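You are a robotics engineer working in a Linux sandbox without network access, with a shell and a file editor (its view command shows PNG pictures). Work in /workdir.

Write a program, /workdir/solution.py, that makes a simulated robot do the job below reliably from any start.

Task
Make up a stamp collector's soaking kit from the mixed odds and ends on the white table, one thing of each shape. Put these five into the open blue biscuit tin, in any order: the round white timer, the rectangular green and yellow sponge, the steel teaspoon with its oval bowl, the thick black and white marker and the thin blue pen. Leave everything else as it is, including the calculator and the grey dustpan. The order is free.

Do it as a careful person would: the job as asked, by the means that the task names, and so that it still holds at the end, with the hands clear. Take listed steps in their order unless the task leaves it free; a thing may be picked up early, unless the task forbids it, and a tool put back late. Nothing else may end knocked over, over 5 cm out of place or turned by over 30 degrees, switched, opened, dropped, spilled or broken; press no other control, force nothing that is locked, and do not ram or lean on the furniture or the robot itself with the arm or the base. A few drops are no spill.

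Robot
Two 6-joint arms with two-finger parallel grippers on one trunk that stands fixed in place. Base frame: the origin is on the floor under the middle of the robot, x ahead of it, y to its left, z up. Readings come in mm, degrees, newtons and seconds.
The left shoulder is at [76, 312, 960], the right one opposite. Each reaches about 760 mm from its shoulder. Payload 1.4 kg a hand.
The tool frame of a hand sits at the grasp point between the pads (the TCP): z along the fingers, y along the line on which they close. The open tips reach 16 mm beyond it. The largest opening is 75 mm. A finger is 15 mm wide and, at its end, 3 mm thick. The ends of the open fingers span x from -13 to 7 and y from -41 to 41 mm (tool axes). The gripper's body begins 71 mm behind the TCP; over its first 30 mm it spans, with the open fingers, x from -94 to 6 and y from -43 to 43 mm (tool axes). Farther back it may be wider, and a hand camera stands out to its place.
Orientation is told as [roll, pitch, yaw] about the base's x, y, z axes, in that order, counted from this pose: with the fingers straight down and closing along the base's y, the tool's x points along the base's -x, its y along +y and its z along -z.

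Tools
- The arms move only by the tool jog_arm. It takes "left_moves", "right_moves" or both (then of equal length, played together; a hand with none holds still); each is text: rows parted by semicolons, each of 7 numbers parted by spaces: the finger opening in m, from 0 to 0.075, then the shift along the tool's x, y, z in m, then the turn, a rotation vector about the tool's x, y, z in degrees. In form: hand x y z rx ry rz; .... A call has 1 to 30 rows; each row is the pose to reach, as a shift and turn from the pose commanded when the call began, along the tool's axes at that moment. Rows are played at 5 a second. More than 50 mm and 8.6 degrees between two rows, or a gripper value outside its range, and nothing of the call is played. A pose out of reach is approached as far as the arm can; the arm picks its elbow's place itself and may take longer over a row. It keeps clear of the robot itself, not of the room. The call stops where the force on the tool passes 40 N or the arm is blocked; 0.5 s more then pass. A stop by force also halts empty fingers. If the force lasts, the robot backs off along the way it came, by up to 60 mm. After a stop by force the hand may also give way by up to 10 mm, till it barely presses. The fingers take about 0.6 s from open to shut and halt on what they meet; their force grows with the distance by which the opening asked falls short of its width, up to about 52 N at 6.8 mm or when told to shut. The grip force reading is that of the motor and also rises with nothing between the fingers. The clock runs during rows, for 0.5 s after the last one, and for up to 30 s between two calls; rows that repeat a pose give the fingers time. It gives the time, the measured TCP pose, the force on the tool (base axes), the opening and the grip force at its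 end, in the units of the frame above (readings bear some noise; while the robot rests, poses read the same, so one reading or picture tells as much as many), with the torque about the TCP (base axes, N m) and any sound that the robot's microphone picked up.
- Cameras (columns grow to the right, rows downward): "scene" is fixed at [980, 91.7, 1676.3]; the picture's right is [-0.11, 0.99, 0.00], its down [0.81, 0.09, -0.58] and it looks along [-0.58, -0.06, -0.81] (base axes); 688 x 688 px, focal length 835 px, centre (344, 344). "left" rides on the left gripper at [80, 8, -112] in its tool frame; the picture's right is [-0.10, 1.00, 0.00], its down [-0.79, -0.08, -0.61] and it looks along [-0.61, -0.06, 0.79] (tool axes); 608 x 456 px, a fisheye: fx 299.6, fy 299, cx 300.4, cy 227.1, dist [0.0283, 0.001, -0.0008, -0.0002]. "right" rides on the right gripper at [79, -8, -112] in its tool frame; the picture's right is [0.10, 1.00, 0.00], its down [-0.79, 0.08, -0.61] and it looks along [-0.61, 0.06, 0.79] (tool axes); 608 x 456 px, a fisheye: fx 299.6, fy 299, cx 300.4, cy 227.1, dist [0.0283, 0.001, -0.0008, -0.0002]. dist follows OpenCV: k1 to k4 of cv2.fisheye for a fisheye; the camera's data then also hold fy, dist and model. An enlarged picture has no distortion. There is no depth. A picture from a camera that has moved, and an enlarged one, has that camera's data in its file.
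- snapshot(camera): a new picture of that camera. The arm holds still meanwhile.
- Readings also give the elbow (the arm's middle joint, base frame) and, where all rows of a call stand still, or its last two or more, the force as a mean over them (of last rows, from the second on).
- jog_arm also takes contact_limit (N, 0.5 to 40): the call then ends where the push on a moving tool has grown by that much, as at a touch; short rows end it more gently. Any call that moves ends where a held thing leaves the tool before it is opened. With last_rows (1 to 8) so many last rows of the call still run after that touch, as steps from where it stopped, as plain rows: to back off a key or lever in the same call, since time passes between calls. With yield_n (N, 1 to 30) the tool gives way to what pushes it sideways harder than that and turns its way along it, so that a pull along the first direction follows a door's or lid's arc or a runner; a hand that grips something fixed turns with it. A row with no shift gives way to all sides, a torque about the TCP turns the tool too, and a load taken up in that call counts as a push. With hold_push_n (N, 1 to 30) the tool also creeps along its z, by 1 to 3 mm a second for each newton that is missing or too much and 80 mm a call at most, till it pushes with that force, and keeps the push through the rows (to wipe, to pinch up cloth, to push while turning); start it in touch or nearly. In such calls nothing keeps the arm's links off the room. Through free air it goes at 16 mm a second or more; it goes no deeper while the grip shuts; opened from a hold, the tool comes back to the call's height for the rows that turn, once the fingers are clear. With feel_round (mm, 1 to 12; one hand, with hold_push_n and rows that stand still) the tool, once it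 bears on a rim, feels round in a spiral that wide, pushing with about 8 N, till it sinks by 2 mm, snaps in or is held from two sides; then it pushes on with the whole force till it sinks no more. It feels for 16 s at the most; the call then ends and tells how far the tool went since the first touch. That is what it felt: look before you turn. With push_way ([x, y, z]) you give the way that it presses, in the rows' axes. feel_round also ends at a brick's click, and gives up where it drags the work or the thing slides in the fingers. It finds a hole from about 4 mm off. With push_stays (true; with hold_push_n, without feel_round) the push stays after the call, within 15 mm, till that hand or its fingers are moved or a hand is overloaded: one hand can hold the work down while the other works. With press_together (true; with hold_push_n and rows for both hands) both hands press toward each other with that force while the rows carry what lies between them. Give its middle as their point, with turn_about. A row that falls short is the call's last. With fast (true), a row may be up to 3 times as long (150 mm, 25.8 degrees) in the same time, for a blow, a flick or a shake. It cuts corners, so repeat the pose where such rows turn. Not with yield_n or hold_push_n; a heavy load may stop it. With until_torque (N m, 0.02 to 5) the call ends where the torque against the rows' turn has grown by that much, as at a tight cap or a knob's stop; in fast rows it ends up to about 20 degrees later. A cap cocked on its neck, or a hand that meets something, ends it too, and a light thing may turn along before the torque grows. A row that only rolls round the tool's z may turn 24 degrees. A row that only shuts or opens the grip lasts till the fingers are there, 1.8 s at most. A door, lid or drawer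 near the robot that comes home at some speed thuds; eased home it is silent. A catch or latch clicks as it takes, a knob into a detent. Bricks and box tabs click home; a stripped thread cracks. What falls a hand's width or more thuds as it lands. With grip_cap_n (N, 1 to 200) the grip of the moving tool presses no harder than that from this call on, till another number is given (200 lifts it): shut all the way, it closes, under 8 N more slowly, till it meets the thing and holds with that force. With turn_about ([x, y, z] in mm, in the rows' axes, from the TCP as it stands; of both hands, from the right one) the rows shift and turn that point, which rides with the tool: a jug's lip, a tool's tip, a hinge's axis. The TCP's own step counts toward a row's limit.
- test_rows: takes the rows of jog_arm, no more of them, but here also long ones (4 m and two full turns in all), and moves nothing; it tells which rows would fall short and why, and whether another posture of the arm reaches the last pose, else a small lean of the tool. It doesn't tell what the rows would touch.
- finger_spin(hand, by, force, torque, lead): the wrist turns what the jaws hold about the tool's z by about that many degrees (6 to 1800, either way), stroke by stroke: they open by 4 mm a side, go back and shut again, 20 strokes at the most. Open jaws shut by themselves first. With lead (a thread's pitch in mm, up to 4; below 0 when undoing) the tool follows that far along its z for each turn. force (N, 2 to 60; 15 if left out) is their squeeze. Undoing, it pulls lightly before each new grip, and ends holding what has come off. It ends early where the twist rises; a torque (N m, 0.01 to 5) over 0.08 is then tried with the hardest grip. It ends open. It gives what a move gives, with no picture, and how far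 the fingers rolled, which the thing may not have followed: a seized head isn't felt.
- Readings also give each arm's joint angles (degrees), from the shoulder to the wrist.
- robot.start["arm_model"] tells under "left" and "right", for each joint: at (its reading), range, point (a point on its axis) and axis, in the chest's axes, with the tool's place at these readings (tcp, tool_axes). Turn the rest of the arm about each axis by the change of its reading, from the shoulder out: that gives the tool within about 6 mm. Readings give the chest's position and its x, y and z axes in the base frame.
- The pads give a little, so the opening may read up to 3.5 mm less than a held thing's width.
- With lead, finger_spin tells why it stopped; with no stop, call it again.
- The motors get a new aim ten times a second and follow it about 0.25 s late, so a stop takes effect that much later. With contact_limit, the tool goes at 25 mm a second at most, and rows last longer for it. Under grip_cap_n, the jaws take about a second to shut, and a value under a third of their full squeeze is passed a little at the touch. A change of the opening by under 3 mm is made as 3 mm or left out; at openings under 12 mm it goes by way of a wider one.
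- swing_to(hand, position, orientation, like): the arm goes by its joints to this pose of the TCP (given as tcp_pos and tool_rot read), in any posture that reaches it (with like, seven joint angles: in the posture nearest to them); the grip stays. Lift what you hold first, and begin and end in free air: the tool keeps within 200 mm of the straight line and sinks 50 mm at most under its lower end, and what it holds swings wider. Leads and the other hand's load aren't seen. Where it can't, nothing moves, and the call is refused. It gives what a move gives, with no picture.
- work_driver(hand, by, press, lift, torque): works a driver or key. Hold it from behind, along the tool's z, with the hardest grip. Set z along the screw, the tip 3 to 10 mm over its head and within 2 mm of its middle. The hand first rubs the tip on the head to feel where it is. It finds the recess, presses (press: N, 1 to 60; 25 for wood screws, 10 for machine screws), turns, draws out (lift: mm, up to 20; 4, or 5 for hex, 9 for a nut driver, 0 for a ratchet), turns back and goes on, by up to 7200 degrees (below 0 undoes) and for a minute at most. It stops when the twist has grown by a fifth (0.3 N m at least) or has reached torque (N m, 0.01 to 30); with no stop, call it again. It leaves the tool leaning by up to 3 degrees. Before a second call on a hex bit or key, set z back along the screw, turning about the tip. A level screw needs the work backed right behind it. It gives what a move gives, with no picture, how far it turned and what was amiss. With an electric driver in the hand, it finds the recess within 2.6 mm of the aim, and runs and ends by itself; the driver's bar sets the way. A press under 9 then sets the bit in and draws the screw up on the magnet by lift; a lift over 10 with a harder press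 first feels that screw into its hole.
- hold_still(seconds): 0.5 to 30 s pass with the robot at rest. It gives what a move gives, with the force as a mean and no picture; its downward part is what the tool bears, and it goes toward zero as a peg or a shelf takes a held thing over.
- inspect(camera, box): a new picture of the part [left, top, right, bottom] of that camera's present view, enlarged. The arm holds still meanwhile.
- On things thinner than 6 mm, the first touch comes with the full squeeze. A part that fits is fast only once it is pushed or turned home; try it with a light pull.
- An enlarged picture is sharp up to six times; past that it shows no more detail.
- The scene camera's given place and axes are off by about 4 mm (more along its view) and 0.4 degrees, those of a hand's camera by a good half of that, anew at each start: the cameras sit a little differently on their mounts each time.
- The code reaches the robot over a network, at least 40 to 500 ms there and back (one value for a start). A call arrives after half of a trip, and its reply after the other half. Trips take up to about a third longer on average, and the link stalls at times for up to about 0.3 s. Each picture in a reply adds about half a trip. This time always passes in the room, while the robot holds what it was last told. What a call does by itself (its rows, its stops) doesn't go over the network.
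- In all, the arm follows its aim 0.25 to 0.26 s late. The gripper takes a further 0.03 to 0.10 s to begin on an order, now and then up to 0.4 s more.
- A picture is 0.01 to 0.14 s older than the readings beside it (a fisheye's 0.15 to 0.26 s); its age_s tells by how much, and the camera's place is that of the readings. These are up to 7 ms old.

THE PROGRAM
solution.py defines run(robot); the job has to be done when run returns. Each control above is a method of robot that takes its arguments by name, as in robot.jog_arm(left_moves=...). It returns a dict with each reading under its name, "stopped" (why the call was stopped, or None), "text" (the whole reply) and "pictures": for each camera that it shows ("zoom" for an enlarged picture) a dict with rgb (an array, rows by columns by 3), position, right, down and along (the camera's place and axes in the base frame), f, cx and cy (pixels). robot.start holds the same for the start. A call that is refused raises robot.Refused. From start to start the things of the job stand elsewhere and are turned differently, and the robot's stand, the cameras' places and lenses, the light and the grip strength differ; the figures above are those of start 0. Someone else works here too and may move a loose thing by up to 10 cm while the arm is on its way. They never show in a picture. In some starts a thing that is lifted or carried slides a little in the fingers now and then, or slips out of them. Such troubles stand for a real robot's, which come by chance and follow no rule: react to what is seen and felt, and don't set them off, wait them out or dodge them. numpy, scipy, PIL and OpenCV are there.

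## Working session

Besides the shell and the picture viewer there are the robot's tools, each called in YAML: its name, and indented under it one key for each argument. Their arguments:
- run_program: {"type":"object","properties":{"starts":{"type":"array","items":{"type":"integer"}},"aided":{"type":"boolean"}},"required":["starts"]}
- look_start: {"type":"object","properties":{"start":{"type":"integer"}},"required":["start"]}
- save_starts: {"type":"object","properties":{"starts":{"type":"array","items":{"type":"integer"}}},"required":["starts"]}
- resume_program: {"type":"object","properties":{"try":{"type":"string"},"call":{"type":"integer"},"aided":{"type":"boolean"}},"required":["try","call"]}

Start 0 reads:
time_s: 0.0
left_tcp_pos: [246.0, 483.2, 1024.1]
left_tool_rot: [0.8, 0.1, 0.4]
left_force: [0.9, 0.8, 0.2]
left_wrist_torque: [0.02, 0.0, -0.02]
left_finger_gap: 75.1
left_finger_force: 0.0
left_joint angles: [-38.3, 5.1, 0.0, 89.1, 85.3, 90.7, -37.8]
left_elbow: [94.0, 327.0, 1222.9]
right_tcp_pos: [259.7, -80.2, 1026.8]
right_tool_rot: [0.6, 0.2, 0.0]
right_force: [-0.7, 0.0, -0.6]
right_wrist_torque: [0.04, -0.01, -0.02]
right_finger_gap: 75.1
right_finger_force: 0.0
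right_joint angles: [41.8, 13.1, 0.0, 79.3, 87.4, 89.5, 41.7]
right_elbow: [119.1, -246.8, 1216.9]
chest position: [0.1, 0.0, 960.0]
chest axes: [[1.0, -0.0002, 0.0], [0.0002, 1.0, 0.0], [0.0, 0.0, 1.0]]
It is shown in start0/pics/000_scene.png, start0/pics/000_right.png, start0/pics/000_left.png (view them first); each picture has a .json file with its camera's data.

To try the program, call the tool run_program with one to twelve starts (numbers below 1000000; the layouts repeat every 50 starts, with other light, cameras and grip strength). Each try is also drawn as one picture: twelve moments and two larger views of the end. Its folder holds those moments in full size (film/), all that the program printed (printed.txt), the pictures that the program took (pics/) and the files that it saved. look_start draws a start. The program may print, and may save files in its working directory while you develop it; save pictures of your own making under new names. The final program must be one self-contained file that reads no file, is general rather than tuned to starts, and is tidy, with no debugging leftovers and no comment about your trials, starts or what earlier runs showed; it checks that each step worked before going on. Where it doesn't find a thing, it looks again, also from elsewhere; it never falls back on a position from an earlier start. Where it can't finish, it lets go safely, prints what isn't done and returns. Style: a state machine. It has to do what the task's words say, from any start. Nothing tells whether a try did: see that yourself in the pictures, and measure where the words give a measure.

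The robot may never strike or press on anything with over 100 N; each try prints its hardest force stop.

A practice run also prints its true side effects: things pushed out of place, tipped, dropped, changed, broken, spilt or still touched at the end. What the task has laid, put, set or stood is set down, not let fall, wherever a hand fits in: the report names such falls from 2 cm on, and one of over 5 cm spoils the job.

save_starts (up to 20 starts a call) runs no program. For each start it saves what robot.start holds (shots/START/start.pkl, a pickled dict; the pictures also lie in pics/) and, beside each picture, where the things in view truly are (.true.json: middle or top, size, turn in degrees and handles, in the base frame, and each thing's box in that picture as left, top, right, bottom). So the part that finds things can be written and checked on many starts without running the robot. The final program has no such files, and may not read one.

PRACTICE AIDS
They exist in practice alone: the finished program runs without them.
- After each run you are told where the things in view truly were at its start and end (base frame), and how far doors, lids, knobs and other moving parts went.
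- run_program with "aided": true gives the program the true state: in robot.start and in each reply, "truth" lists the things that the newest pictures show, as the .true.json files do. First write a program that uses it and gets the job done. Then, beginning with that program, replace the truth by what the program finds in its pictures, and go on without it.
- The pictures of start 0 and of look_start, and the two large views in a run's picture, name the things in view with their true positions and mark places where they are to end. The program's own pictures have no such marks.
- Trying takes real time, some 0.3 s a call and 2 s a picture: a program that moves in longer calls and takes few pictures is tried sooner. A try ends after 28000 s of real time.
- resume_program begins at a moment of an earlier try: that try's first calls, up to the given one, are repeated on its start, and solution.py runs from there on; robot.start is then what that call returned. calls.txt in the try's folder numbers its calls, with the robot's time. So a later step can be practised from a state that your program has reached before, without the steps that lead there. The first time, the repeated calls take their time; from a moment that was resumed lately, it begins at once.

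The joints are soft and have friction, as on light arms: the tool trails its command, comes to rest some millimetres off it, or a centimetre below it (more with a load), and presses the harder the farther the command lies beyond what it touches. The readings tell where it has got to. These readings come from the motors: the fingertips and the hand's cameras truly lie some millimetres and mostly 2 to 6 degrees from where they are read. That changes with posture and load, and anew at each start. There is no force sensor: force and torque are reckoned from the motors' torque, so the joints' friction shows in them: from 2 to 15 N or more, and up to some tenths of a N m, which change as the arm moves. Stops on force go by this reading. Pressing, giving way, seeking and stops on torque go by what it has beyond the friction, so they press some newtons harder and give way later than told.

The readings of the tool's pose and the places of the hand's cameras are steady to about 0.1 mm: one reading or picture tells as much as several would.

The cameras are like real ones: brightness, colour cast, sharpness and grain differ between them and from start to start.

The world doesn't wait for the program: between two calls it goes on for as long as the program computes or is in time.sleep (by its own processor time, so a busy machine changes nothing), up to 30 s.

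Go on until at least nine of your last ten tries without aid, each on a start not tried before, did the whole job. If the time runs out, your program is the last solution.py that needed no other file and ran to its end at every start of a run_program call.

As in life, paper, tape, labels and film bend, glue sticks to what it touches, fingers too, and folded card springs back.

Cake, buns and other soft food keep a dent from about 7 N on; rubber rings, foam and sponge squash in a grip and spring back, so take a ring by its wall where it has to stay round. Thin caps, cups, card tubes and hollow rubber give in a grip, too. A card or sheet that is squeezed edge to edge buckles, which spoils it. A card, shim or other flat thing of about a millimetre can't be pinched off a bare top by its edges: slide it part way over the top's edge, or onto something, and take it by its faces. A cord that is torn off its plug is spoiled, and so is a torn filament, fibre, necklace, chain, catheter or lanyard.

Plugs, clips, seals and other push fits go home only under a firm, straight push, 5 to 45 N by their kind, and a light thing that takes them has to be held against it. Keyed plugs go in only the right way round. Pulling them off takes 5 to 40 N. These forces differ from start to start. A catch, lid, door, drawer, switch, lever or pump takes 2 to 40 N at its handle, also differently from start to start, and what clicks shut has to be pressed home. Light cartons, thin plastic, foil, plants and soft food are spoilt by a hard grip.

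```bash
cd /workdir; ls -laR . | head -50; cat start0/pics/*.json; nproc; free -g; python3 -c "import cv2, scipy, numpy, sys; print(cv2.__version__, scipy.__version__, numpy.__version__, sys.version)"; pip list 2>/dev/null
```

```text
.:
total 16
drwxr-xr-x  4 agent agent 4096 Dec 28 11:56 .
drwxr-xr-x 22 root  root  4096 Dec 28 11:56 ..
drwxr-xr-x  2 agent agent 4096 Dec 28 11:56 pics
drwxr-xr-x  3 agent agent 4096 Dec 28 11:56 start0

./pics:
total 8
drwxr-xr-x 2 agent agent 4096 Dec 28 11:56 .
drwxr-xr-x 4 agent agent 4096 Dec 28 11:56 ..

./start0:
total 12
drwxr-xr-x 3 agent agent 4096 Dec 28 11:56 .
drwxr-xr-x 4 agent agent 4096 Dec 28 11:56 ..
drwxr-xr-x 2 agent agent 4096 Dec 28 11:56 pics

./start0/pics:
total 1300
drwxr-xr-x 2 agent agent   4096 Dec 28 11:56 .
drwxr-xr-x 3 agent agent   4096 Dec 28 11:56 ..
-rw-r--r-- 1 agent agent    271 Jan  1  1970 000_left.json
-rw-r--r-- 1 agent agent 369792 Jan  1  1970 000_left.png
-rw-r--r-- 1 agent agent    271 Jan  1  1970 000_right.json
-rw-r--r-- 1 agent agent 385303 Jan  1  1970 000_right.png
-rw-r--r-- 1 agent agent    195 Jan  1  1970 000_scene.json
-rw-r--r-- 1 agent agent 547362 Jan  1  1970 000_scene.png
{"position": [165.9, 489.1, 1135.8], "right": [0.091, 0.9958, 0.013], "down": [0.7875, -0.0799, 0.6111], "along": [0.6096, -0.0454, -0.7914], "f": 299.6, "cx": 300.4, "cy": 227.1, "fy": 299.0, "dist": [0.0283, 0.001, -0.0008, -0.0002], "model": "fisheye", "age_s": 0.168}{"position": [180.3, -89.5, 1138.5], "right": [-0.0974, 0.9952, 0.0093], "down": [0.788, 0.0714, 0.6115], "along": [0.6079, 0.0669, -0.7912], "f": 299.6, "cx": 300.4, "cy": 227.1, "fy": 299.0, "dist": [0.0283, 0.001, -0.0008, -0.0002], "model": "fisheye", "age_s": 0.209}{"position": [980.0, 91.7, 1676.3], "right": [-0.1085, 0.9941, 0.0], "down":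 [0.8069, 0.0881, -0.5841], "along": [-0.5807, -0.0634, -0.8117], "f": 835.0, "cx": 344.0, "cy": 344.0, "age_s": 0.046}2
               total        used        free      shared  buff/cache   available
Mem:               3           0           3           0           0           3
Swap:              0           0           0
4.12.0 1.16.1 2.3.5 3.13.15 (main, Aug  5 2026, 12:25:43) [GCC 15.3.0]
```

View /workdir/start0/pics/000_scene.png

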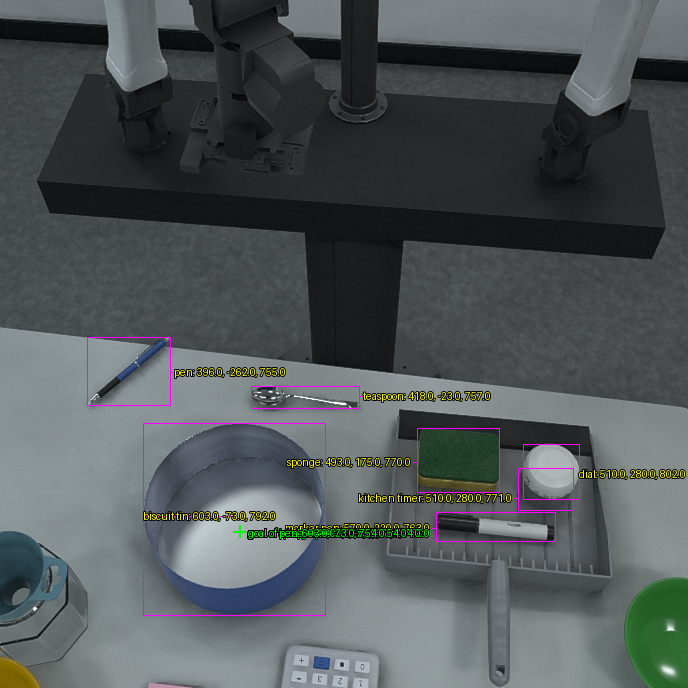

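View /workdir/start0/pics/000_right.png

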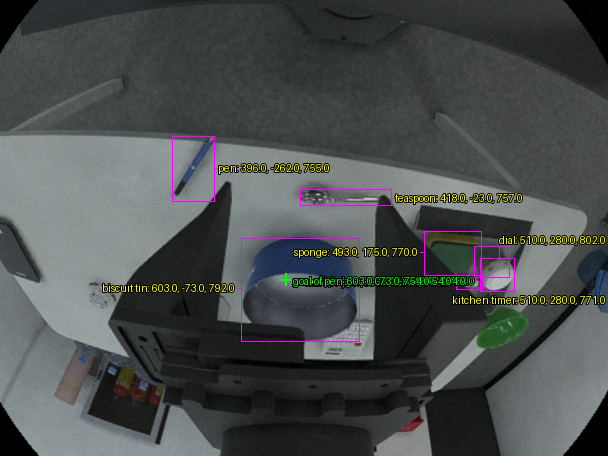

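View /workdir/start0/pics/000_left.png

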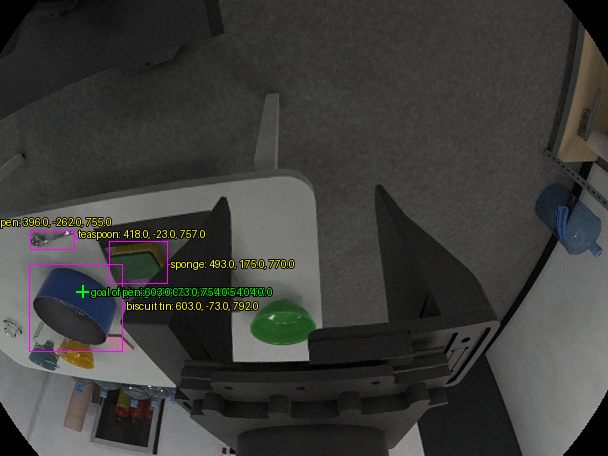

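save_starts:
  starts: [0,1,2,3,4,5,6,7,8,9,10,11,12,13,14,15,16,17,18,19]

```text
shots/0: start.pkl, pics/000_scene.true.json, pics/000_right.true.json, pics/000_left.true.json
shots/1: start.pkl, pics/000_scene.true.json, pics/000_right.true.json, pics/000_left.true.json
shots/2: start.pkl, pics/000_scene.true.json, pics/000_right.true.json, pics/000_left.true.json
shots/3: start.pkl, pics/000_scene.true.json, pics/000_right.true.json, pics/000_left.true.json
shots/4: start.pkl, pics/000_scene.true.json, pics/000_right.true.json, pics/000_left.true.json
shots/5: start.pkl, pics/000_scene.true.json, pics/000_right.true.json, pics/000_left.true.json
shots/6: start.pkl, pics/000_scene.true.json, pics/000_right.true.json, pics/000_left.true.json
shots/7: start.pkl, pics/000_scene.true.json, pics/000_right.true.json, pics/000_left.true.json
shots/8: start.pkl, pics/000_scene.true.json, pics/000_right.true.json, pics/000_left.true.json
shots/9: start.pkl, pics/000_scene.true.json, pics/000_right.true.json, pics/000_left.true.json
shots/10: start.pkl, pics/000_scene.true.json, pics/000_right.true.json, pics/000_left.true.json
shots/11: start.pkl, pics/000_scene.true.json, pics/000_right.true.json, pics/000_left.true.json
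shots/12: start.pkl, pics/000_scene.true.json, pics/000_right.true.json, pics/000_left.true.json
shots/13: start.pkl, pics/000_scene.true.json, pics/000_right.true.json, pics/000_left.true.json
shots/14: start.pkl, pics/000_scene.true.json, pics/000_right.true.json, pics/000_left.true.json
shots/15: start.pkl, pics/000_scene.true.json, pics/000_right.true.json, pics/000_left.true.json
shots/16: start.pkl, pics/000_scene.true.json, pics/000_right.true.json, pics/000_left.true.json
shots/17: start.pkl, pics/000_scene.true.json, pics/000_right.true.json, pics/000_left.true.json
shots/18: start.pkl, pics/000_scene.true.json, pics/000_right.true.json, pics/000_left.true.json
shots/19: start.pkl, pics/000_scene.true.json, pics/000_right.true.json, pics/000_left.true.json
```

```bash
cd /workdir; ls -R shots/0; cat shots/0/pics/000_scene.true.json; echo; python3 -c "
import pickle
s=pickle.load(open('shots/0/start.pkl','rb'))
for k,v in s.items():
    if k=='pictures':
        for c,p in v.items(): print(c,{a:(b.shape if a=='rgb' else b) for a,b in p.items()})
    else: print(k,repr(v))
"
python3 -c "
from PIL import Image
for g in range(0,20,4):
    im=Image.new('RGB',(1376,1376))
    for i in range(4):
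        im.paste(Image.open(f'shots/{g+i}/pics/000_scene.png'),(688*(i%2),688*(i//2)))
    im.save(f'pics/m{g}.png')
"
```

```text
shots/0:
pics
start.pkl

shots/0/pics:
000_left.json
000_left.png
000_left.true.json
000_right.json
000_right.png
000_right.true.json
000_scene.json
000_scene.png
000_scene.true.json
{"time_s": 0.0, "things": [{"name": "kitchen timer", "centre": [510.0, 280.0, 771.0], "size": [62.0, 62.0, 34.0], "yaw": -90.0, "tilt": 0, "foot_top_z": [754.0, 789.0], "box": [518, 468, 573, 510]}, {"name": "biscuit tin", "top": [603.0, -73.0, 754.0], "size": [143.0, 143.0], "yaw": -7.0}, {"name": "sponge", "centre": [493.0, 175.0, 770.0], "corners": [[523.0, 130.0, 783.0], [523.0, 220.0, 783.0], [462.0, 219.0, 758.0], [463.0, 130.0, 758.0]], "top_z": 786.0, "box": [417, 428, 499, 492]}, {"name": "marker pen", "centre": [570.0, 220.0, 763.0], "size": [135.0, 20.0, 18.0], "yaw": -90.0, "tilt": 1, "foot_top_z": [753.0, 772.0], "box": [436, 512, 555, 541]}, {"name": "teaspoon", "centre": [418.0, -23.0, 757.0], "size": [140.0, 29.0, 14.0], "yaw": -89.0, "tilt": 0, "foot_top_z": [750.0, 764.0], "handles": [[417.0, -4.0, 757.0]], "box": [251, 386, 359, 408]}, {"name": "pen", "centre": [396.0, -262.0, 755.0], "size": [142.0, 12.0, 10.0], "yaw": -35.0, "tilt": 0, "foot_top_z": [750.0, 760.0], "box": [87, 337, 170, 405]}, {"name": "dial", "centre": [510.0, 280.0, 802.0], "moves": "turns", "axis": [-0.01, 0.0, -1.0], "pivot": [510.0, 280.0, 793.0], "now": 0.0, "shut_open": [0.0, 355.0], "box": [523, 444, 579, 499]}, {"name": "biscuit tin", "centre": [603.0, -73.0, 792.0], "size": [196.0, 196.0, 85.0], "yaw": -7.0, "tilt": 0, "foot_top_z": [750.0, 835.0], "box": [143, 423, 325, 615]}]}
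stopped None
text 'time_s: 0.0\nleft_tcp_pos: [246.0, 483.2, 1024.1]\nleft_tool_rot: [0.8, 0.1, 0.4]\nleft_force: [0.9, 0.8, 0.2]\nleft_wrist_torque: [0.02, 0.0, -0.02]\nleft_finger_gap: 75.1\nleft_finger_force: 0.0\nleft_joint angles: [-38.3, 5.1, 0.0, 89.1, 85.3, 90.7, -37.8]\nleft_elbow: [94.0, 327.0, 1222.9]\nright_tcp_pos: [259.7, -80.2, 1026.8]\nright_tool_rot: [0.6, 0.2, 0.0]\nright_force: [-0.7, 0.0, -0.6]\nright_wrist_torque: [0.04, -0.01, -0.02]\nright_finger_gap: 75.1\nright_finger_force: 0.0\nright_joint angles: [41.8, 13.1, 0.0, 79.3, 87.4, 89.5, 41.7]\nright_elbow: [119.1, -246.8, 1216.9]\nchest position: [0.1, 0.0, 960.0]\nchest axes: [[1.0, -0.0002, 0.0], [0.0002, 1.0, 0.0], [0.0, 0.0, 1.0]]'
time_s 0.0
left_tcp_pos [246.0, 483.2, 1024.1]
left_tool_rot [0.8, 0.1, 0.4]
left_force [0.9, 0.8, 0.2]
left_wrist_torque [0.02, 0.0, -0.02]
left_finger_gap 75.1
left_finger_force 0.0
left_joint angles [-38.3, 5.1, 0.0, 89.1, 85.3, 90.7, -37.8]
left_elbow [94.0, 327.0, 1222.9]
right_tcp_pos [259.7, -80.2, 1026.8]
right_tool_rot [0.6, 0.2, 0.0]
right_force [-0.7, 0.0, -0.6]
right_wrist_torque [0.04, -0.01, -0.02]
right_finger_gap 75.1
right_finger_force 0.0
right_joint angles [41.8, 13.1, 0.0, 79.3, 87.4, 89.5, 41.7]
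right_elbow [119.1, -246.8, 1216.9]
chest position [0.1, 0.0, 960.0]
chest axes [[1.0, -0.0002, 0.0], [0.0002, 1.0, 0.0], [0.0, 0.0, 1.0]]
scene {'position': array([ 980. ,   91.7, 1676.3]), 'right': array([-0.1085,  0.9941,  0.    ]), 'down': array([ 0.8069,  0.0881, -0.5841]), 'along': array([-0.5807, -0.0634, -0.8117]), 'f': 835.0, 'cx': 344.0, 'cy': 344.0, 'age_s': 0.046, 'rgb': (688, 688, 3)}
right {'position': array([ 180.3,  -89.5, 1138.5]), 'right': array([-0.0974,  0.9952,  0.0093]), 'down': array([0.788 , 0.0714, 0.6115]), 'along': array([ 0.6079,  0.0669, -0.7912]), 'f': 299.6, 'cx': 300.4, 'cy': 227.1, 'fy': 299.0, 'dist': array([ 0.0283,  0.001 , -0.0008, -0.0002]), 'model': 'fisheye', 'age_s': 0.209, 'rgb': (456, 608, 3)}
left {'position': array([ 165.9,  489.1, 1135.8]), 'right': array([0.091 , 0.9958, 0.013 ]), 'down': array([ 0.7875, -0.0799,  0.6111]), 'along': array([ 0.6096, -0.0454, -0.7914]), 'f': 299.6, 'cx': 300.4, 'cy': 227.1, 'fy': 299.0, 'dist': array([ 0.0283,  0.001 , -0.0008, -0.0002]), 'model': 'fisheye', 'age_s': 0.168, 'rgb': (456, 608, 3)}
arm_model {'left': {'at': [-38.26, 5.15, 0.0, 89.15, 85.28, 90.66, -37.84], 'range': [[-148.0, 173.0], [-88.0, 118.0], [0.0, 0.0], [2.0, 175.0], [-88.0, 88.0], [2.0, 178.0], [-118.0, 118.0]], 'point': [[60.0, 300.0, -40.9], [75.7, 312.4, 0.0], [75.7, 312.4, 0.0], [94.3, 327.0, 262.9], [289.7, 481.1, 304.4], [321.1, 505.9, 230.7], [290.0, 481.9, 195.1]], 'axis': [[0.0, 0.0, -1.0], [-0.6192, 0.7852, 0.0], [0.0, 0.0, 0.0], [-0.6192, 0.7852, 0.0], [-0.6192, 0.7852, 0.0], [0.7852, 0.6192, 0.0073], [0.0014, -0.0136, 0.9999]], 'slides': [False, False, False, False, False, False, False], 'tcp': [245.9, 483.4, 64.2], 'tool_axes': [[-1.0, -0.0073, 0.0013], [-0.0073, 0.9999, 0.0136], [-0.0014, 0.0136, -0.9999]]},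 'right': {'at': [41.78, 13.1, 0.0, 79.3, 87.36, 89.45, 41.75], 'range': [[-148.0, 173.0], [-88.0, 118.0], [0.0, 0.0], [2.0, 175.0], [-88.0, 88.0], [2.0, 178.0], [-118.0, 118.0]], 'point': [[60.0, -300.0, -40.9], [74.9, -286.7, 0.0], [74.9, -286.7, 0.0], [119.5, -246.8, 257.1], [303.9, -82.0, 306.8], [333.6, -55.5, 233.0], [304.1, -81.5, 197.5]], 'axis': [[0.0, 0.0, 1.0], [-0.6662, 0.7458, 0.0], [0.0, 0.0, 0.0], [-0.6662, 0.7458, 0.0], [-0.6662, 0.7458, 0.0], [-0.7458, -0.6662, -0.0041], [-0.0033, 0.0099, -0.9999]], 'slides': [False, False, False, False, False, False, False], 'tcp': [259.6, -80.2, 66.7], 'tool_axes': [[-1.0, -0.0006, 0.0033], [-0.0005, 1.0, 0.0099], [-0.0033, 0.0099, -0.9999]]}}
```

View /workdir/pics/m0.png

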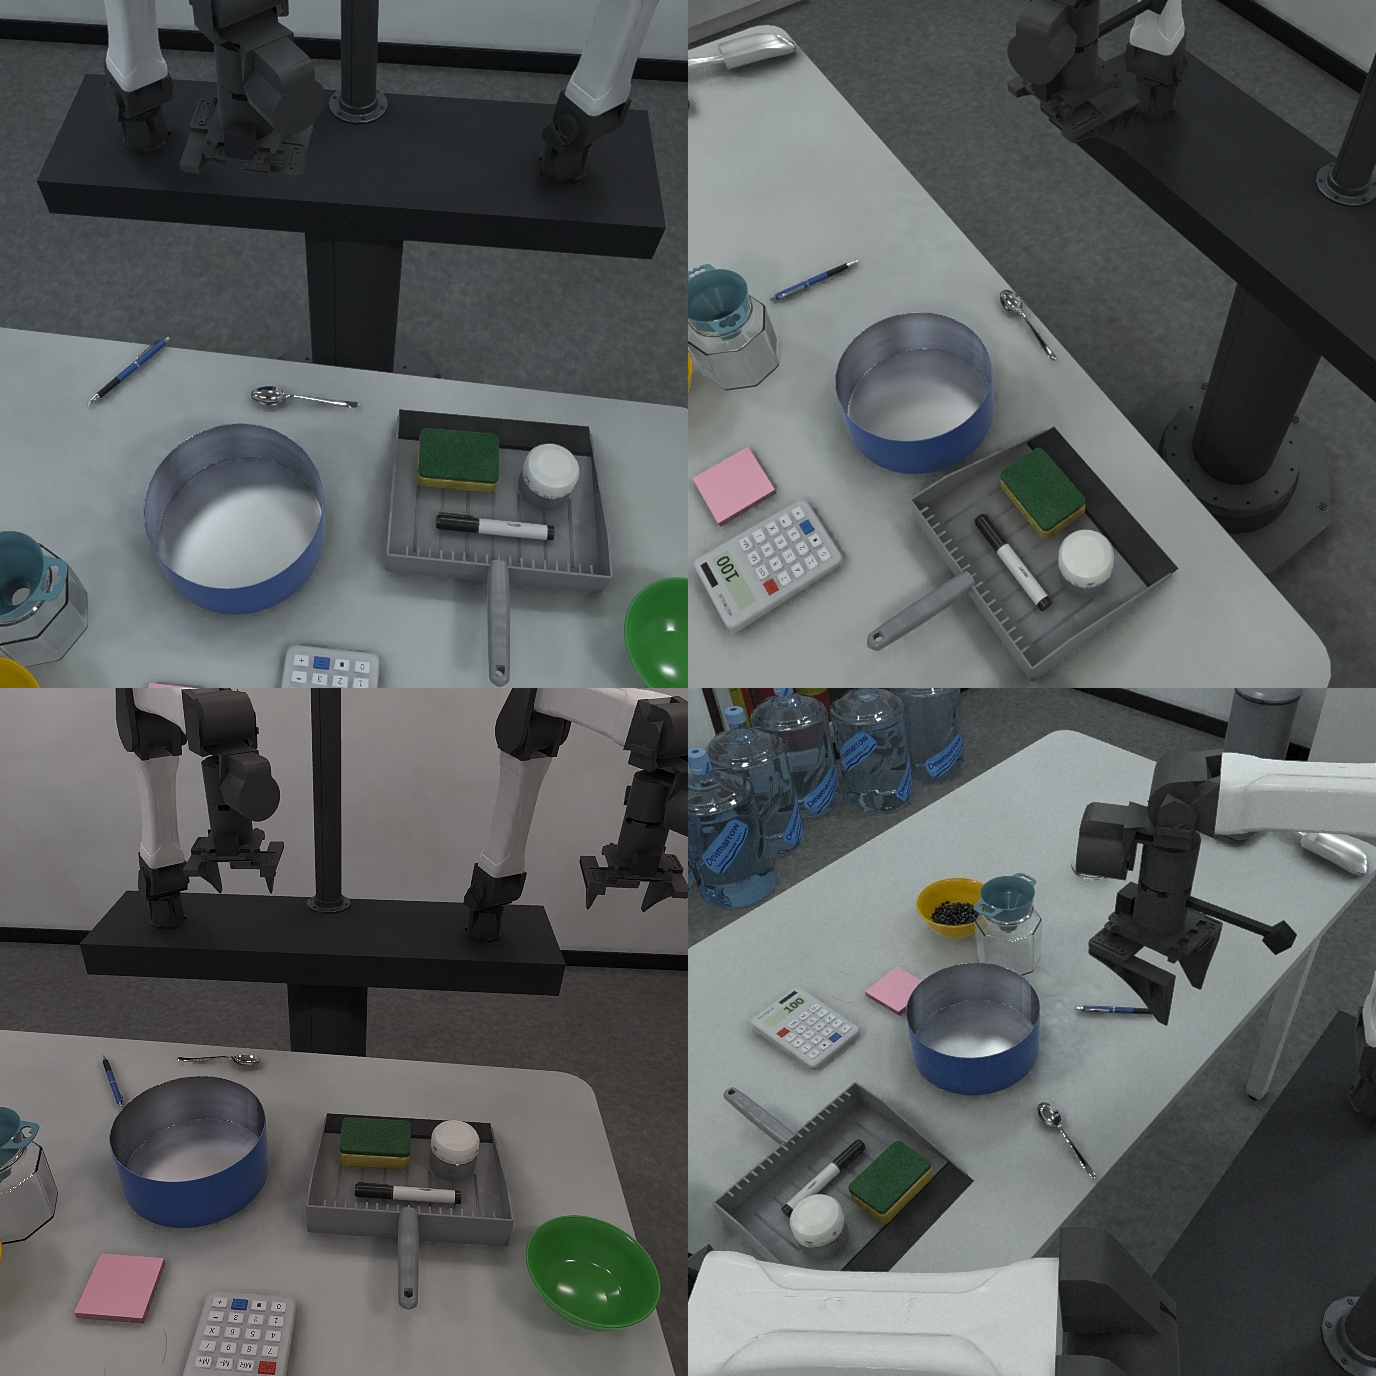

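View /workdir/pics/m4.png

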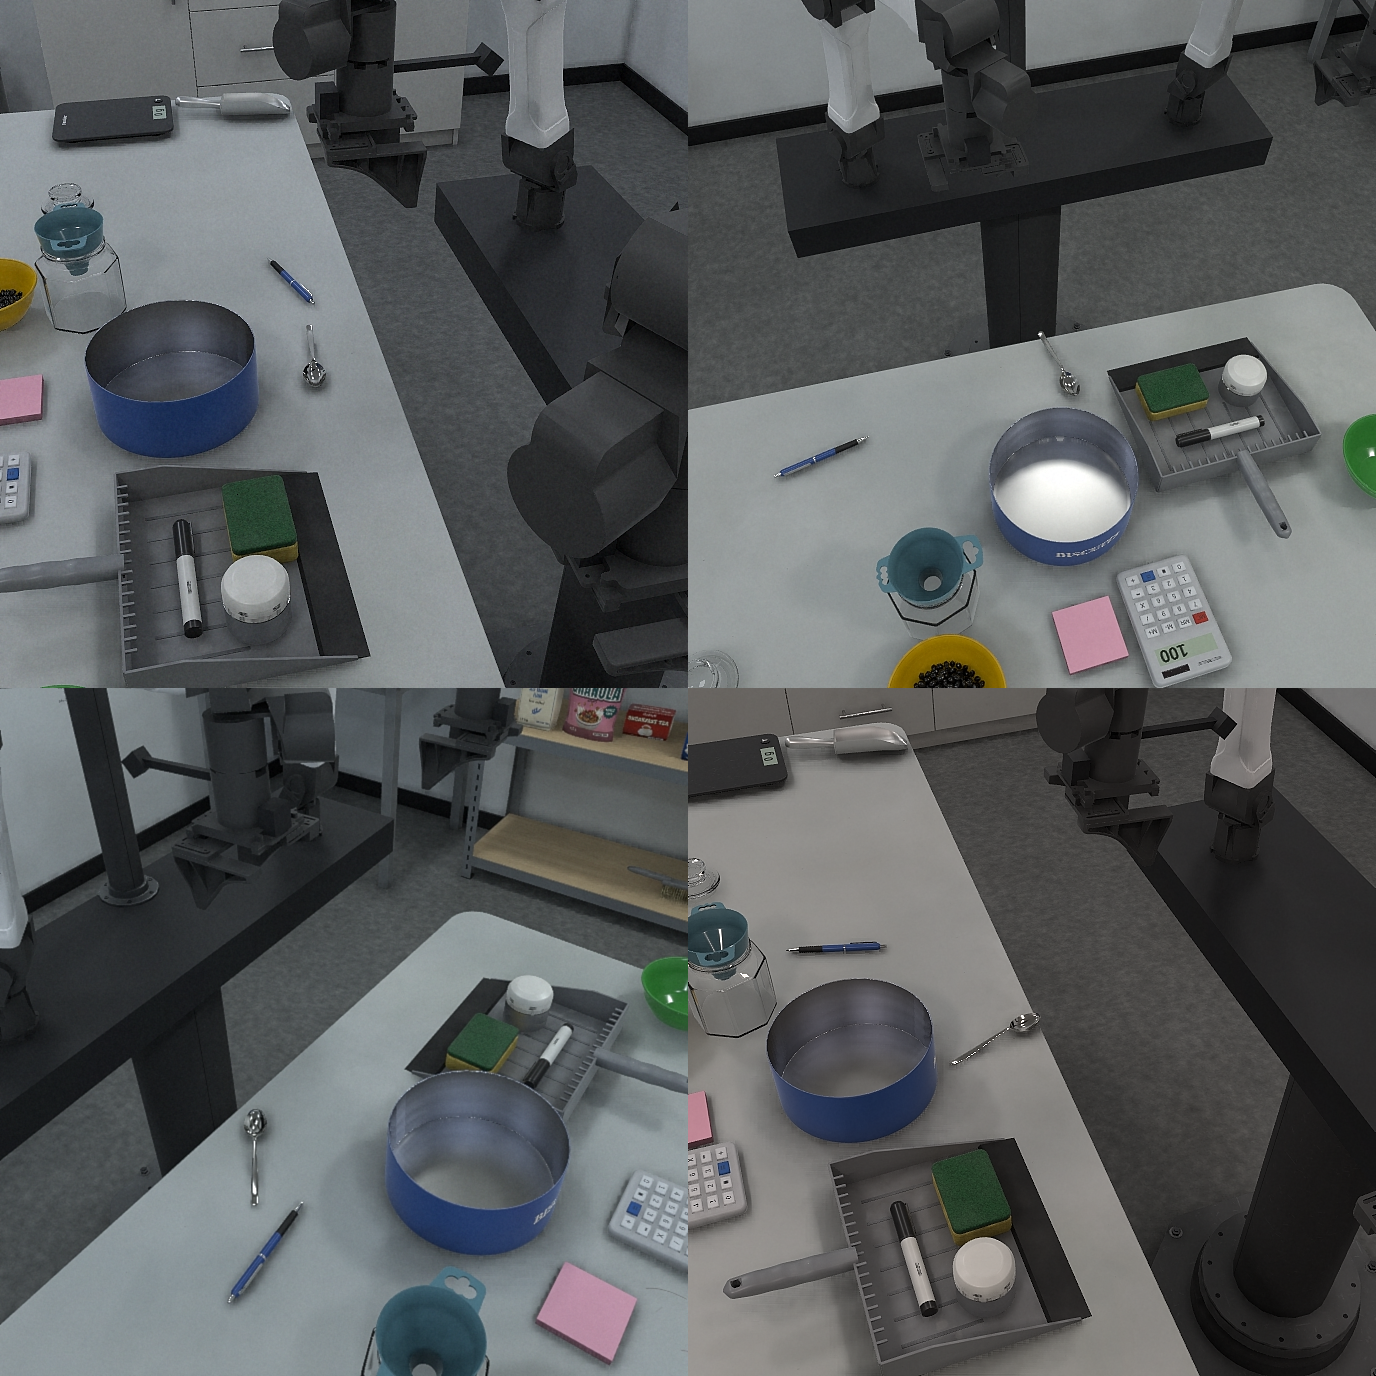

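View /workdir/pics/m8.png

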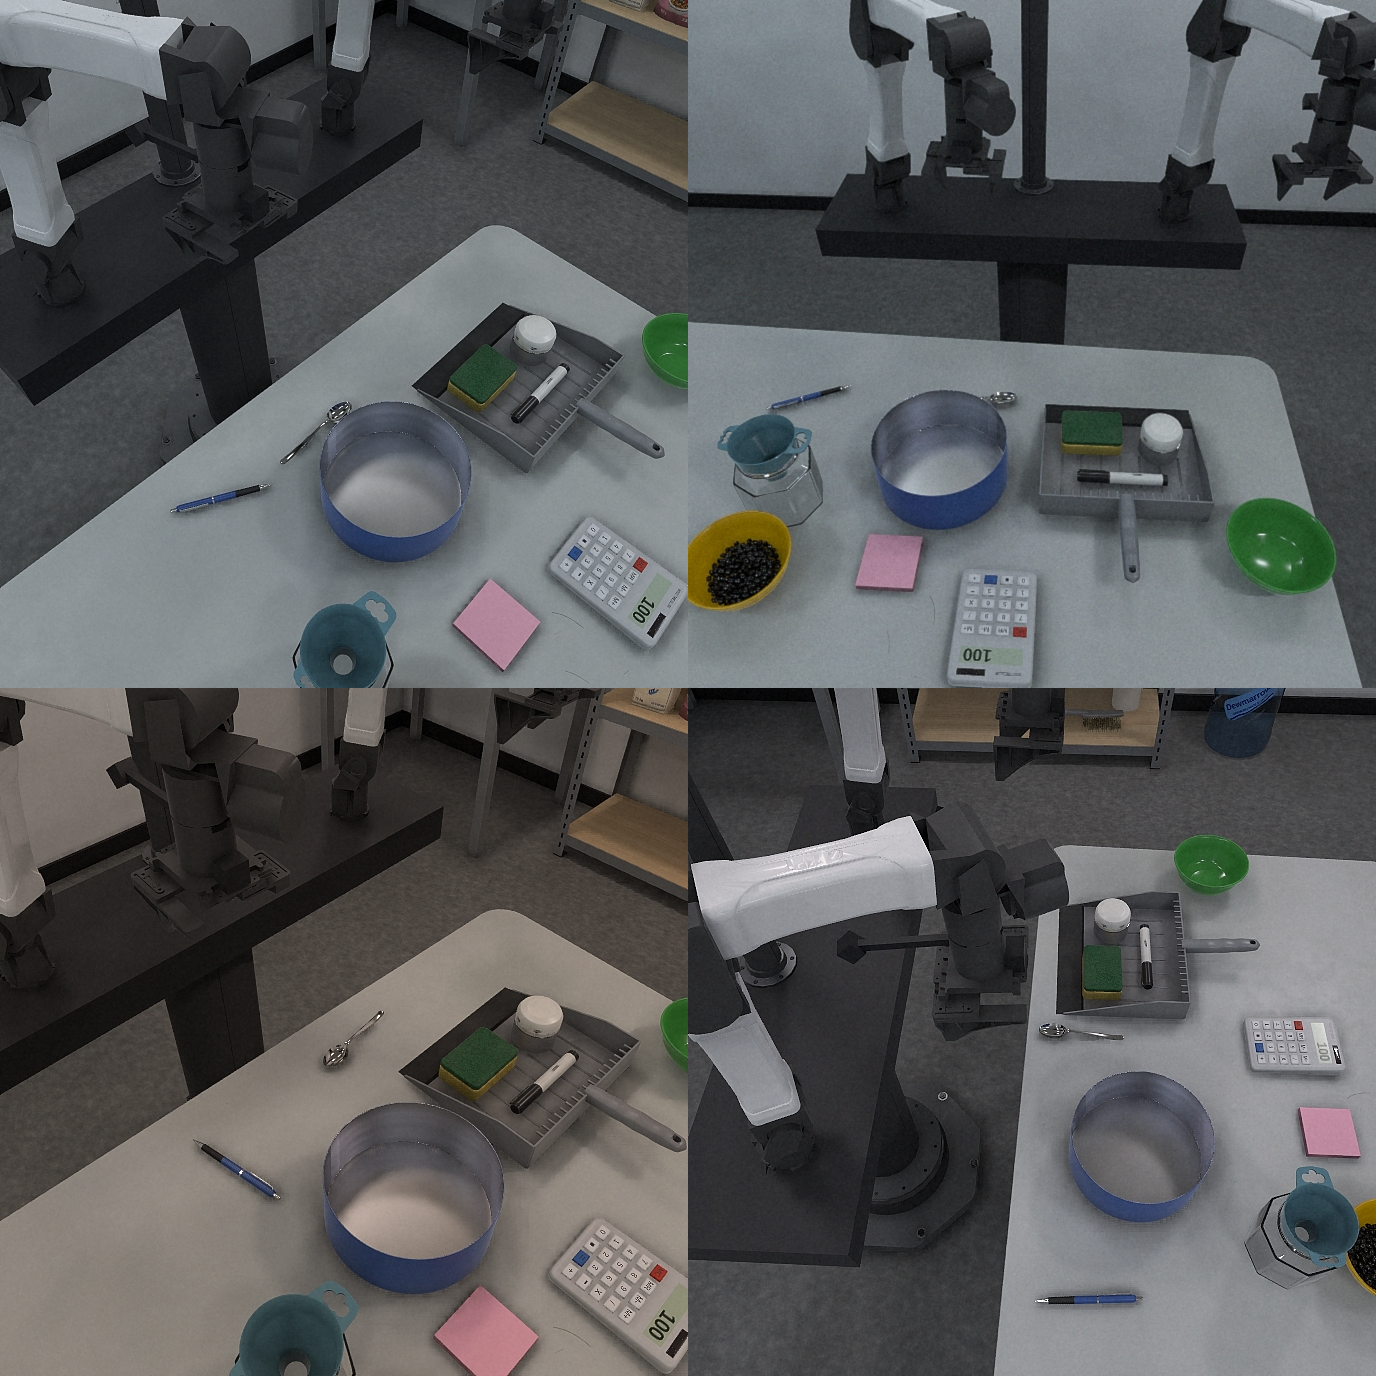

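save_starts:
  starts: [20,21,22,23,24,25,26,27,28,29]

```text
shots/20: start.pkl, pics/000_scene.true.json, pics/000_right.true.json, pics/000_left.true.json
shots/21: start.pkl, pics/000_scene.true.json, pics/000_right.true.json, pics/000_left.true.json
shots/22: start.pkl, pics/000_scene.true.json, pics/000_right.true.json, pics/000_left.true.json
shots/23: start.pkl, pics/000_scene.true.json, pics/000_right.true.json, pics/000_left.true.json
shots/24: start.pkl, pics/000_scene.true.json, pics/000_right.true.json, pics/000_left.true.json
shots/25: start.pkl, pics/000_scene.true.json, pics/000_right.true.json, pics/000_left.true.json
shots/26: start.pkl, pics/000_scene.true.json, pics/000_right.true.json, pics/000_left.true.json
shots/27: start.pkl, pics/000_scene.true.json, pics/000_right.true.json, pics/000_left.true.json
shots/28: start.pkl, pics/000_scene.true.json, pics/000_right.true.json, pics/000_left.true.json
shots/29: start.pkl, pics/000_scene.true.json, pics/000_right.true.json, pics/000_left.true.json
```

```bash
cd /workdir; cat > tab.py <<'E'
import json,pickle,glob,numpy as np
for s in range(30):
    T={}
    for c in ['left','right','scene']:
        for t in json.load(open(f'shots/{s}/pics/000_{c}.true.json'))['things']:
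            if 'centre' in t: T[t['name']]=t
    st=pickle.load(open(f'shots/{s}/start.pkl','rb'))
    o=f'{s:2d} '
    for n in ['biscuit tin','kitchen timer','sponge','marker pen','teaspoon','pen']:
        t=T.get(n)
        if t: o+=f"{n[:3]} {t['centre'][0]:.0f},{t['centre'][1]:.0f},{t['centre'][2]:.0f} y{t.get('yaw',0):.0f} | "
        else: o+=n+' none | '
    print(o, np.round(st['pictures']['scene']['position']), st['pictures']['scene']['f'], set(T)-{'biscuit tin','kitchen timer','sponge','marker pen','teaspoon','pen','dial'})
    print('     ',[T[n]['size'] for n in ['biscuit tin','kitchen timer','marker pen','teaspoon','pen'] if n in T], T['biscuit tin']['foot_top_z'], st['left_tcp_pos'], st['right_tcp_pos'], st['chest position'])
E
python3 tab.py
```

```text
 0 bis 603,-73,792 y-7 | kit 510,280,771 y-90 | spo 493,175,770 y0 | mar 570,220,763 y-90 | tea 418,-23,757 y-89 | pen 396,-262,755 y-35 |  [ 980.   92. 1676.] 835.0 set()
      [[196.0, 196.0, 85.0], [62.0, 62.0, 34.0], [135.0, 20.0, 18.0], [140.0, 29.0, 14.0], [142.0, 12.0, 10.0]] [750.0, 835.0] [246.0, 483.2, 1024.1] [259.7, -80.2, 1026.8] [0.1, 0.0, 960.0]
 1 bis 622,-109,792 y-8 | kit 590,199,771 y-90 | spo 573,94,770 y0 | mar 650,139,763 y-90 | tea 426,-134,757 y-94 | pen 629,-389,755 y176 |  [ 864.  470. 1728.] 866.4 set()
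      [[196.0, 196.0, 85.0], [62.0, 62.0, 34.0], [135.0, 20.0, 18.0], [140.0, 29.0, 14.0], [142.0, 12.0, 10.0]] [750.0, 835.0] [272.7, 448.8, 1023.7] [286.1, -170.0, 1026.5] [0.1, -0.0, 960.1]
 2 bis 585,-114,792 y-17 | kit 551,230,771 y-90 | spo 534,125,770 y0 | mar 611,170,763 y-90 | tea 350,-142,757 y88 | pen 413,-297,755 y-148 |  [1188.  133. 1421.] 660.5 set()
      [[196.0, 196.0, 85.0], [62.0, 62.0, 34.0], [135.0, 20.0, 18.0], [140.0, 29.0, 14.0], [142.0, 12.0, 10.0]] [750.0, 835.0] [262.7, 461.3, 1022.9] [259.4, -87.2, 1026.4] [0.0, -0.1, 960.0]
 3 bis 594,-137,792 y85 | kit 534,230,771 y-90 | spo 517,125,770 y0 | mar 594,170,763 y-90 | tea 379,-77,757 y-22 | pen 456,-333,755 y-146 |  [  27.  466. 1671.] 801.8 set()
      [[196.0, 196.0, 85.0], [62.0, 62.0, 34.0], [135.0, 20.0, 18.0], [140.0, 29.0, 14.0], [142.0, 12.0, 10.0]] [750.0, 835.0] [263.9, 458.8, 1025.7] [290.5, -162.5, 1025.8] [-0.2, 0.1, 960.1]
 4 bis 571,-156,792 y70 | kit 524,180,771 y-90 | spo 507,75,770 y0 | mar 584,120,763 y-90 | tea 395,-206,757 y82 | pen 391,-386,755 y-72 |  [ 566.  738. 1502.] 940.2 set()
      [[196.0, 196.0, 85.0], [62.0, 62.0, 34.0], [135.0, 20.0, 18.0], [140.0, 29.0, 14.0], [142.0, 12.0, 10.0]] [750.0, 835.0] [279.3, 437.7, 1022.2] [300.6, -146.8, 1026.5] [-0.0, -0.1, 960.0]
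 5 biscuit tin none | kit 590,186,771 y-90 | spo 573,81,770 y0 | mar 650,126,763 y-90 | tea 463,-66,757 y7 | pen 528,-442,755 y101 |  [1095. -292. 1722.] 742.7 set()Traceback (most recent call last):
  File "/workdir/tab.py", line 14, in <module>
    print('     ',[T[n]['size'] for n in ['biscuit tin','kitchen timer','marker pen','teaspoon','pen'] if n in T], T['biscuit tin']['foot_top_z'], st['left_tcp_pos'], st['right_tcp_pos'], st['chest position'])
                                                                                                                   ~^^^^^^^^^^^^^^^
KeyError: 'biscuit tin'
```

```bash
cd /workdir; cat shots/5/pics/000_scene.true.json; echo; cat > tab.py <<'E'
import json,pickle,glob,numpy as np
for s in range(30):
    T={}
    for c in ['left','right','scene']:
        for t in json.load(open(f'shots/{s}/pics/000_{c}.true.json'))['things']:
            if 'centre' in t: T[t['name']]=t
            elif t['name'] not in T: T[t['name']]=dict(t,centre=t['top'])
    st=pickle.load(open(f'shots/{s}/start.pkl','rb'))
    o=f'{s:2d} '
    for n in ['biscuit tin','kitchen timer','sponge','marker pen','teaspoon','pen']:
        t=T.get(n)
        if t: o+=f"{n[:3]} {t['centre'][0]:.0f},{t['centre'][1]:.0f},{t['centre'][2]:.0f} y{t.get('yaw',0):.0f} | "
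        else: o+=n+' none | '
    print(o, np.round(st['pictures']['scene']['position']), st['pictures']['scene']['f'], set(T)-{'biscuit tin','kitchen timer','sponge','marker pen','teaspoon','pen','dial'},T['biscuit tin']['size'])
E
python3 tab.py
```

```text
{"time_s": 0.0, "things": [{"name": "kitchen timer", "centre": [590.0, 186.0, 771.0], "size": [62.0, 62.0, 34.0], "yaw": -90.0, "tilt": 0, "foot_top_z": [754.0, 789.0], "box": [530, 373, 573, 407]}, {"name": "biscuit tin", "top": [683.0, -128.0, 754.0], "size": [143.0, 143.0], "yaw": 94.0}, {"name": "sponge", "centre": [573.0, 81.0, 770.0], "corners": [[603.0, 36.0, 783.0], [603.0, 126.0, 783.0], [542.0, 125.0, 758.0], [543.0, 36.0, 758.0]], "top_z": 786.0, "box": [447, 363, 522, 421]}, {"name": "marker pen", "centre": [650.0, 126.0, 763.0], "size": [135.0, 20.0, 18.0], "yaw": -90.0, "tilt": 1, "foot_top_z": [753.0, 772.0], "box": [487, 415, 577, 448]}, {"name": "teaspoon", "centre": [463.0, -66.0, 757.0], "size": [140.0, 29.0, 14.0], "yaw": 7.0, "tilt": 0, "foot_top_z": [750.0, 764.0], "handles": [[444.0, -68.0, 757.0]], "box": [350, 331, 392, 396]}, {"name": "pen", "centre": [528.0, -442.0, 755.0], "size": [142.0, 12.0, 10.0], "yaw": 101.0, "tilt": 0, "foot_top_z": [750.0, 760.0], "box": [86, 436, 181, 478]}]}
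 0 bis 603,-73,792 y-7 | kit 510,280,771 y-90 | spo 493,175,770 y0 | mar 570,220,763 y-90 | tea 418,-23,757 y-89 | pen 396,-262,755 y-35 |  [ 980.   92. 1676.] 835.0 set() [196.0, 196.0, 85.0]
 1 bis 622,-109,792 y-8 | kit 590,199,771 y-90 | spo 573,94,770 y0 | mar 650,139,763 y-90 | tea 426,-134,757 y-94 | pen 629,-389,755 y176 |  [ 864.  470. 1728.] 866.4 set() [196.0, 196.0, 85.0]
 2 bis 585,-114,792 y-17 | kit 551,230,771 y-90 | spo 534,125,770 y0 | mar 611,170,763 y-90 | tea 350,-142,757 y88 | pen 413,-297,755 y-148 |  [1188.  133. 1421.] 660.5 set() [196.0, 196.0, 85.0]
 3 bis 594,-137,792 y85 | kit 534,230,771 y-90 | spo 517,125,770 y0 | mar 594,170,763 y-90 | tea 379,-77,757 y-22 | pen 456,-333,755 y-146 |  [  27.  466. 1671.] 801.8 set() [196.0, 196.0, 85.0]
 4 bis 571,-156,792 y70 | kit 524,180,771 y-90 | spo 507,75,770 y0 | mar 584,120,763 y-90 | tea 395,-206,757 y82 | pen 391,-386,755 y-72 |  [ 566.  738. 1502.] 940.2 set() [196.0, 196.0, 85.0]
 5 bis 683,-128,754 y94 | kit 590,186,771 y-90 | spo 573,81,770 y0 | mar 650,126,763 y-90 | tea 463,-66,757 y7 | pen 528,-442,755 y101 |  [1095. -292. 1722.] 742.7 set() [143.0, 143.0]
 6 bis 600,-119,792 y93 | kit 537,180,771 y-90 | spo 520,75,770 y0 | mar 597,120,763 y-90 | tea 372,-230,757 y128 | pen 464,-321,755 y94 |  [ 772. -647. 1464.] 755.1 {'dustpan'} [196.0, 196.0, 85.0]
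 7 bis 650,-148,792 y-90 | kit 590,182,771 y-90 | spo 573,77,770 y0 | mar 650,122,763 y-90 | tea 468,-155,757 y-165 | pen 625,-403,755 y-16 |  [ 715.  652. 1643.] 945.1 set() [196.0, 196.0, 85.0]
 8 bis 612,-158,792 y-95 | kit 608,180,771 y-90 | spo 591,75,770 y0 | mar 668,120,763 y-90 | tea 470,-165,757 y88 | pen 451,-328,755 y60 |  [ 841. -494. 1598.] 664.7 set() [196.0, 196.0, 85.0]
 9 bis 668,-100,754 y-90 | kit 608,230,771 y-90 | spo 591,125,770 y0 | mar 668,170,763 y-90 | tea 519,-69,757 y99 | pen 526,-354,755 y115 |  [1250.   65. 1556.] 639.4 set() [143.0, 143.0]
10 bis 617,-150,792 y-90 | kit 557,180,771 y-90 | spo 540,75,770 y0 | mar 617,120,763 y-90 | tea 381,-2,757 y-81 | pen 431,-258,755 y-170 |  [ 859. -488. 1504.] 710.4 set() [196.0, 196.0, 85.0]
11 bis 529,-249,792 y110 | kit 500,180,771 y-90 | spo 483,75,770 y0 | mar 560,120,763 y-90 | tea 449,-42,757 y178 | pen 460,-451,755 y-176 |  [ 398. -618. 1674.] 661.1 {'dustpan'} [196.0, 196.0, 85.0]
12 bis 528,-123,792 y-4 | kit 540,185,771 y-90 | spo 523,80,770 y0 | mar 600,125,763 y-90 | tea 389,-222,757 y-85 | pen 454,-351,755 y-72 |  [ 396.  599. 1675.] 927.8 set() [196.0, 196.0, 85.0]
13 bis 667,-131,792 y-2 | kit 577,180,771 y-90 | spo 560,75,770 y0 | mar 637,120,763 y-90 | tea 417,-210,757 y-151 | pen 539,-447,755 y118 |  [1005. -322. 1754.] 755.1 set() [196.0, 196.0, 85.0]
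14 bis 645,-122,792 y-172 | kit 590,187,771 y-90 | spo 573,82,770 y0 | mar 650,127,763 y-90 | tea 466,-265,757 y-87 | pen 601,-404,755 y-29 |  [1426.  571. 1692.] 801.6 set() [196.0, 196.0, 85.0]
15 bis 591,-186,792 y-84 | kit 512,180,771 y-90 | spo 495,75,770 y0 | mar 572,120,763 y-90 | tea 387,-96,757 y-96 | pen 450,-460,755 y-35 |  [ 911.  132. 1694.] 697.7 {'dustpan'} [196.0, 196.0, 85.0]
16 bis 577,-142,792 y96 | kit 523,180,771 y-90 | spo 506,75,770 y0 | mar 583,120,763 y-90 | tea 368,-42,757 y110 | pen 543,-352,755 y-134 |  [ 244.  615. 1666.] 945.1 set() [196.0, 196.0, 85.0]
17 bis 606,-100,792 y-90 | kit 546,230,771 y-90 | spo 529,125,770 y0 | mar 606,170,763 y-90 | tea 410,-189,757 y-141 | pen 512,-358,755 y83 |  [1127.  190. 1601.] 794.3 {'funnel'} [196.0, 196.0, 85.0]
18 bis 543,-147,792 y89 | kit 454,180,771 y-90 | spo 437,75,770 y0 | mar 514,120,763 y-90 | tea 358,-85,757 y-64 | pen 326,-400,755 y-91 |  [ 951. -592. 1408.] 717.8 {'dustpan'} [196.0, 196.0, 85.0]
19 bis 638,-125,792 y1 | kit 610,180,771 y-90 | spo 593,75,770 y0 | mar 670,120,763 y-90 | tea 419,-231,757 y-163 | pen 543,-390,755 y78 |  [ 814. -528. 1691.] 737.4 set() [196.0, 196.0, 85.0]
20 bis 705,-91,754 y-96 | kit 618,230,771 y-90 | spo 601,125,770 y0 | mar 678,170,763 y-90 | tea 469,-99,757 y-59 | pen 520,-268,755 y13 |  [ 650. -420. 1707.] 738.3 set() [143.0, 143.0]
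21 bis 550,-147,792 y-90 | kit 490,183,771 y-90 | spo 473,78,770 y0 | mar 550,123,763 y-90 | tea 393,-175,757 y-94 | pen 483,-390,755 y119 |  [1056. -322. 1586.] 787.7 {'funnel'} [196.0, 196.0, 85.0]
22 bis 582,-130,792 y-101 | kit 540,190,771 y-90 | spo 523,85,770 y0 | mar 600,130,763 y-90 | tea 396,-155,757 y-55 | pen 541,-364,755 y-68 |  [ 769. -484. 1707.] 708.4 set() [196.0, 196.0, 85.0]
23 bis 644,-164,792 y12 | kit 590,154,771 y-90 | spo 573,49,770 y0 | mar 650,94,763 y-90 | tea 452,-242,757 y96 | pen 454,-459,755 y-23 |  [ 983.  237. 1612.] 640.0 set() [196.0, 196.0, 85.0]
24 bis 600,-148,792 y-90 | kit 540,182,771 y-90 | spo 523,77,770 y0 | mar 600,122,763 y-90 | tea 403,-236,757 y19 | pen 443,-364,755 y135 |  [1128. -137. 1470.] 720.6 {'dustpan'} [196.0, 196.0, 85.0]
25 bis 581,-108,792 y-170 | kit 559,230,771 y-90 | spo 542,125,770 y0 | mar 619,170,763 y-90 | tea 360,-161,757 y146 | pen 465,-328,755 y-84 |  [ 693. -539. 1643.] 715.7 {'funnel'} [196.0, 196.0, 85.0]
26 bis 564,-164,792 y-89 | kit 535,180,771 y-90 | spo 518,75,770 y0 | mar 595,120,763 y-90 | tea 354,-150,757 y115 | pen 384,-303,755 y100 |  [ 792.  612. 1519.] 913.7 set() [196.0, 196.0, 85.0]
27 bis 603,-79,792 y-172 | kit 520,230,771 y-90 | spo 503,125,770 y0 | mar 580,170,763 y-90 | tea 433,-88,757 y-77 | pen 384,-309,755 y52 |  [1115.  290. 1481.] 644.3 set() [196.0, 196.0, 85.0]
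28 bis 564,-99,792 y27 | kit 536,230,771 y-90 | spo 519,125,770 y0 | mar 596,170,763 y-90 | tea 338,-99,757 y71 | pen 386,-367,755 y107 |  [ 588.  559. 1702.] 807.7 {'funnel'} [196.0, 196.0, 85.0]
29 bis 586,-160,792 y-162 | kit 558,180,771 y-90 | spo 541,75,770 y0 | mar 618,120,763 y-90 | tea 417,-271,757 y94 | pen 461,-412,755 y13 |  [1076.  316. 1426.] 671.5 {'dustpan'} [196.0, 196.0, 85.0]
```

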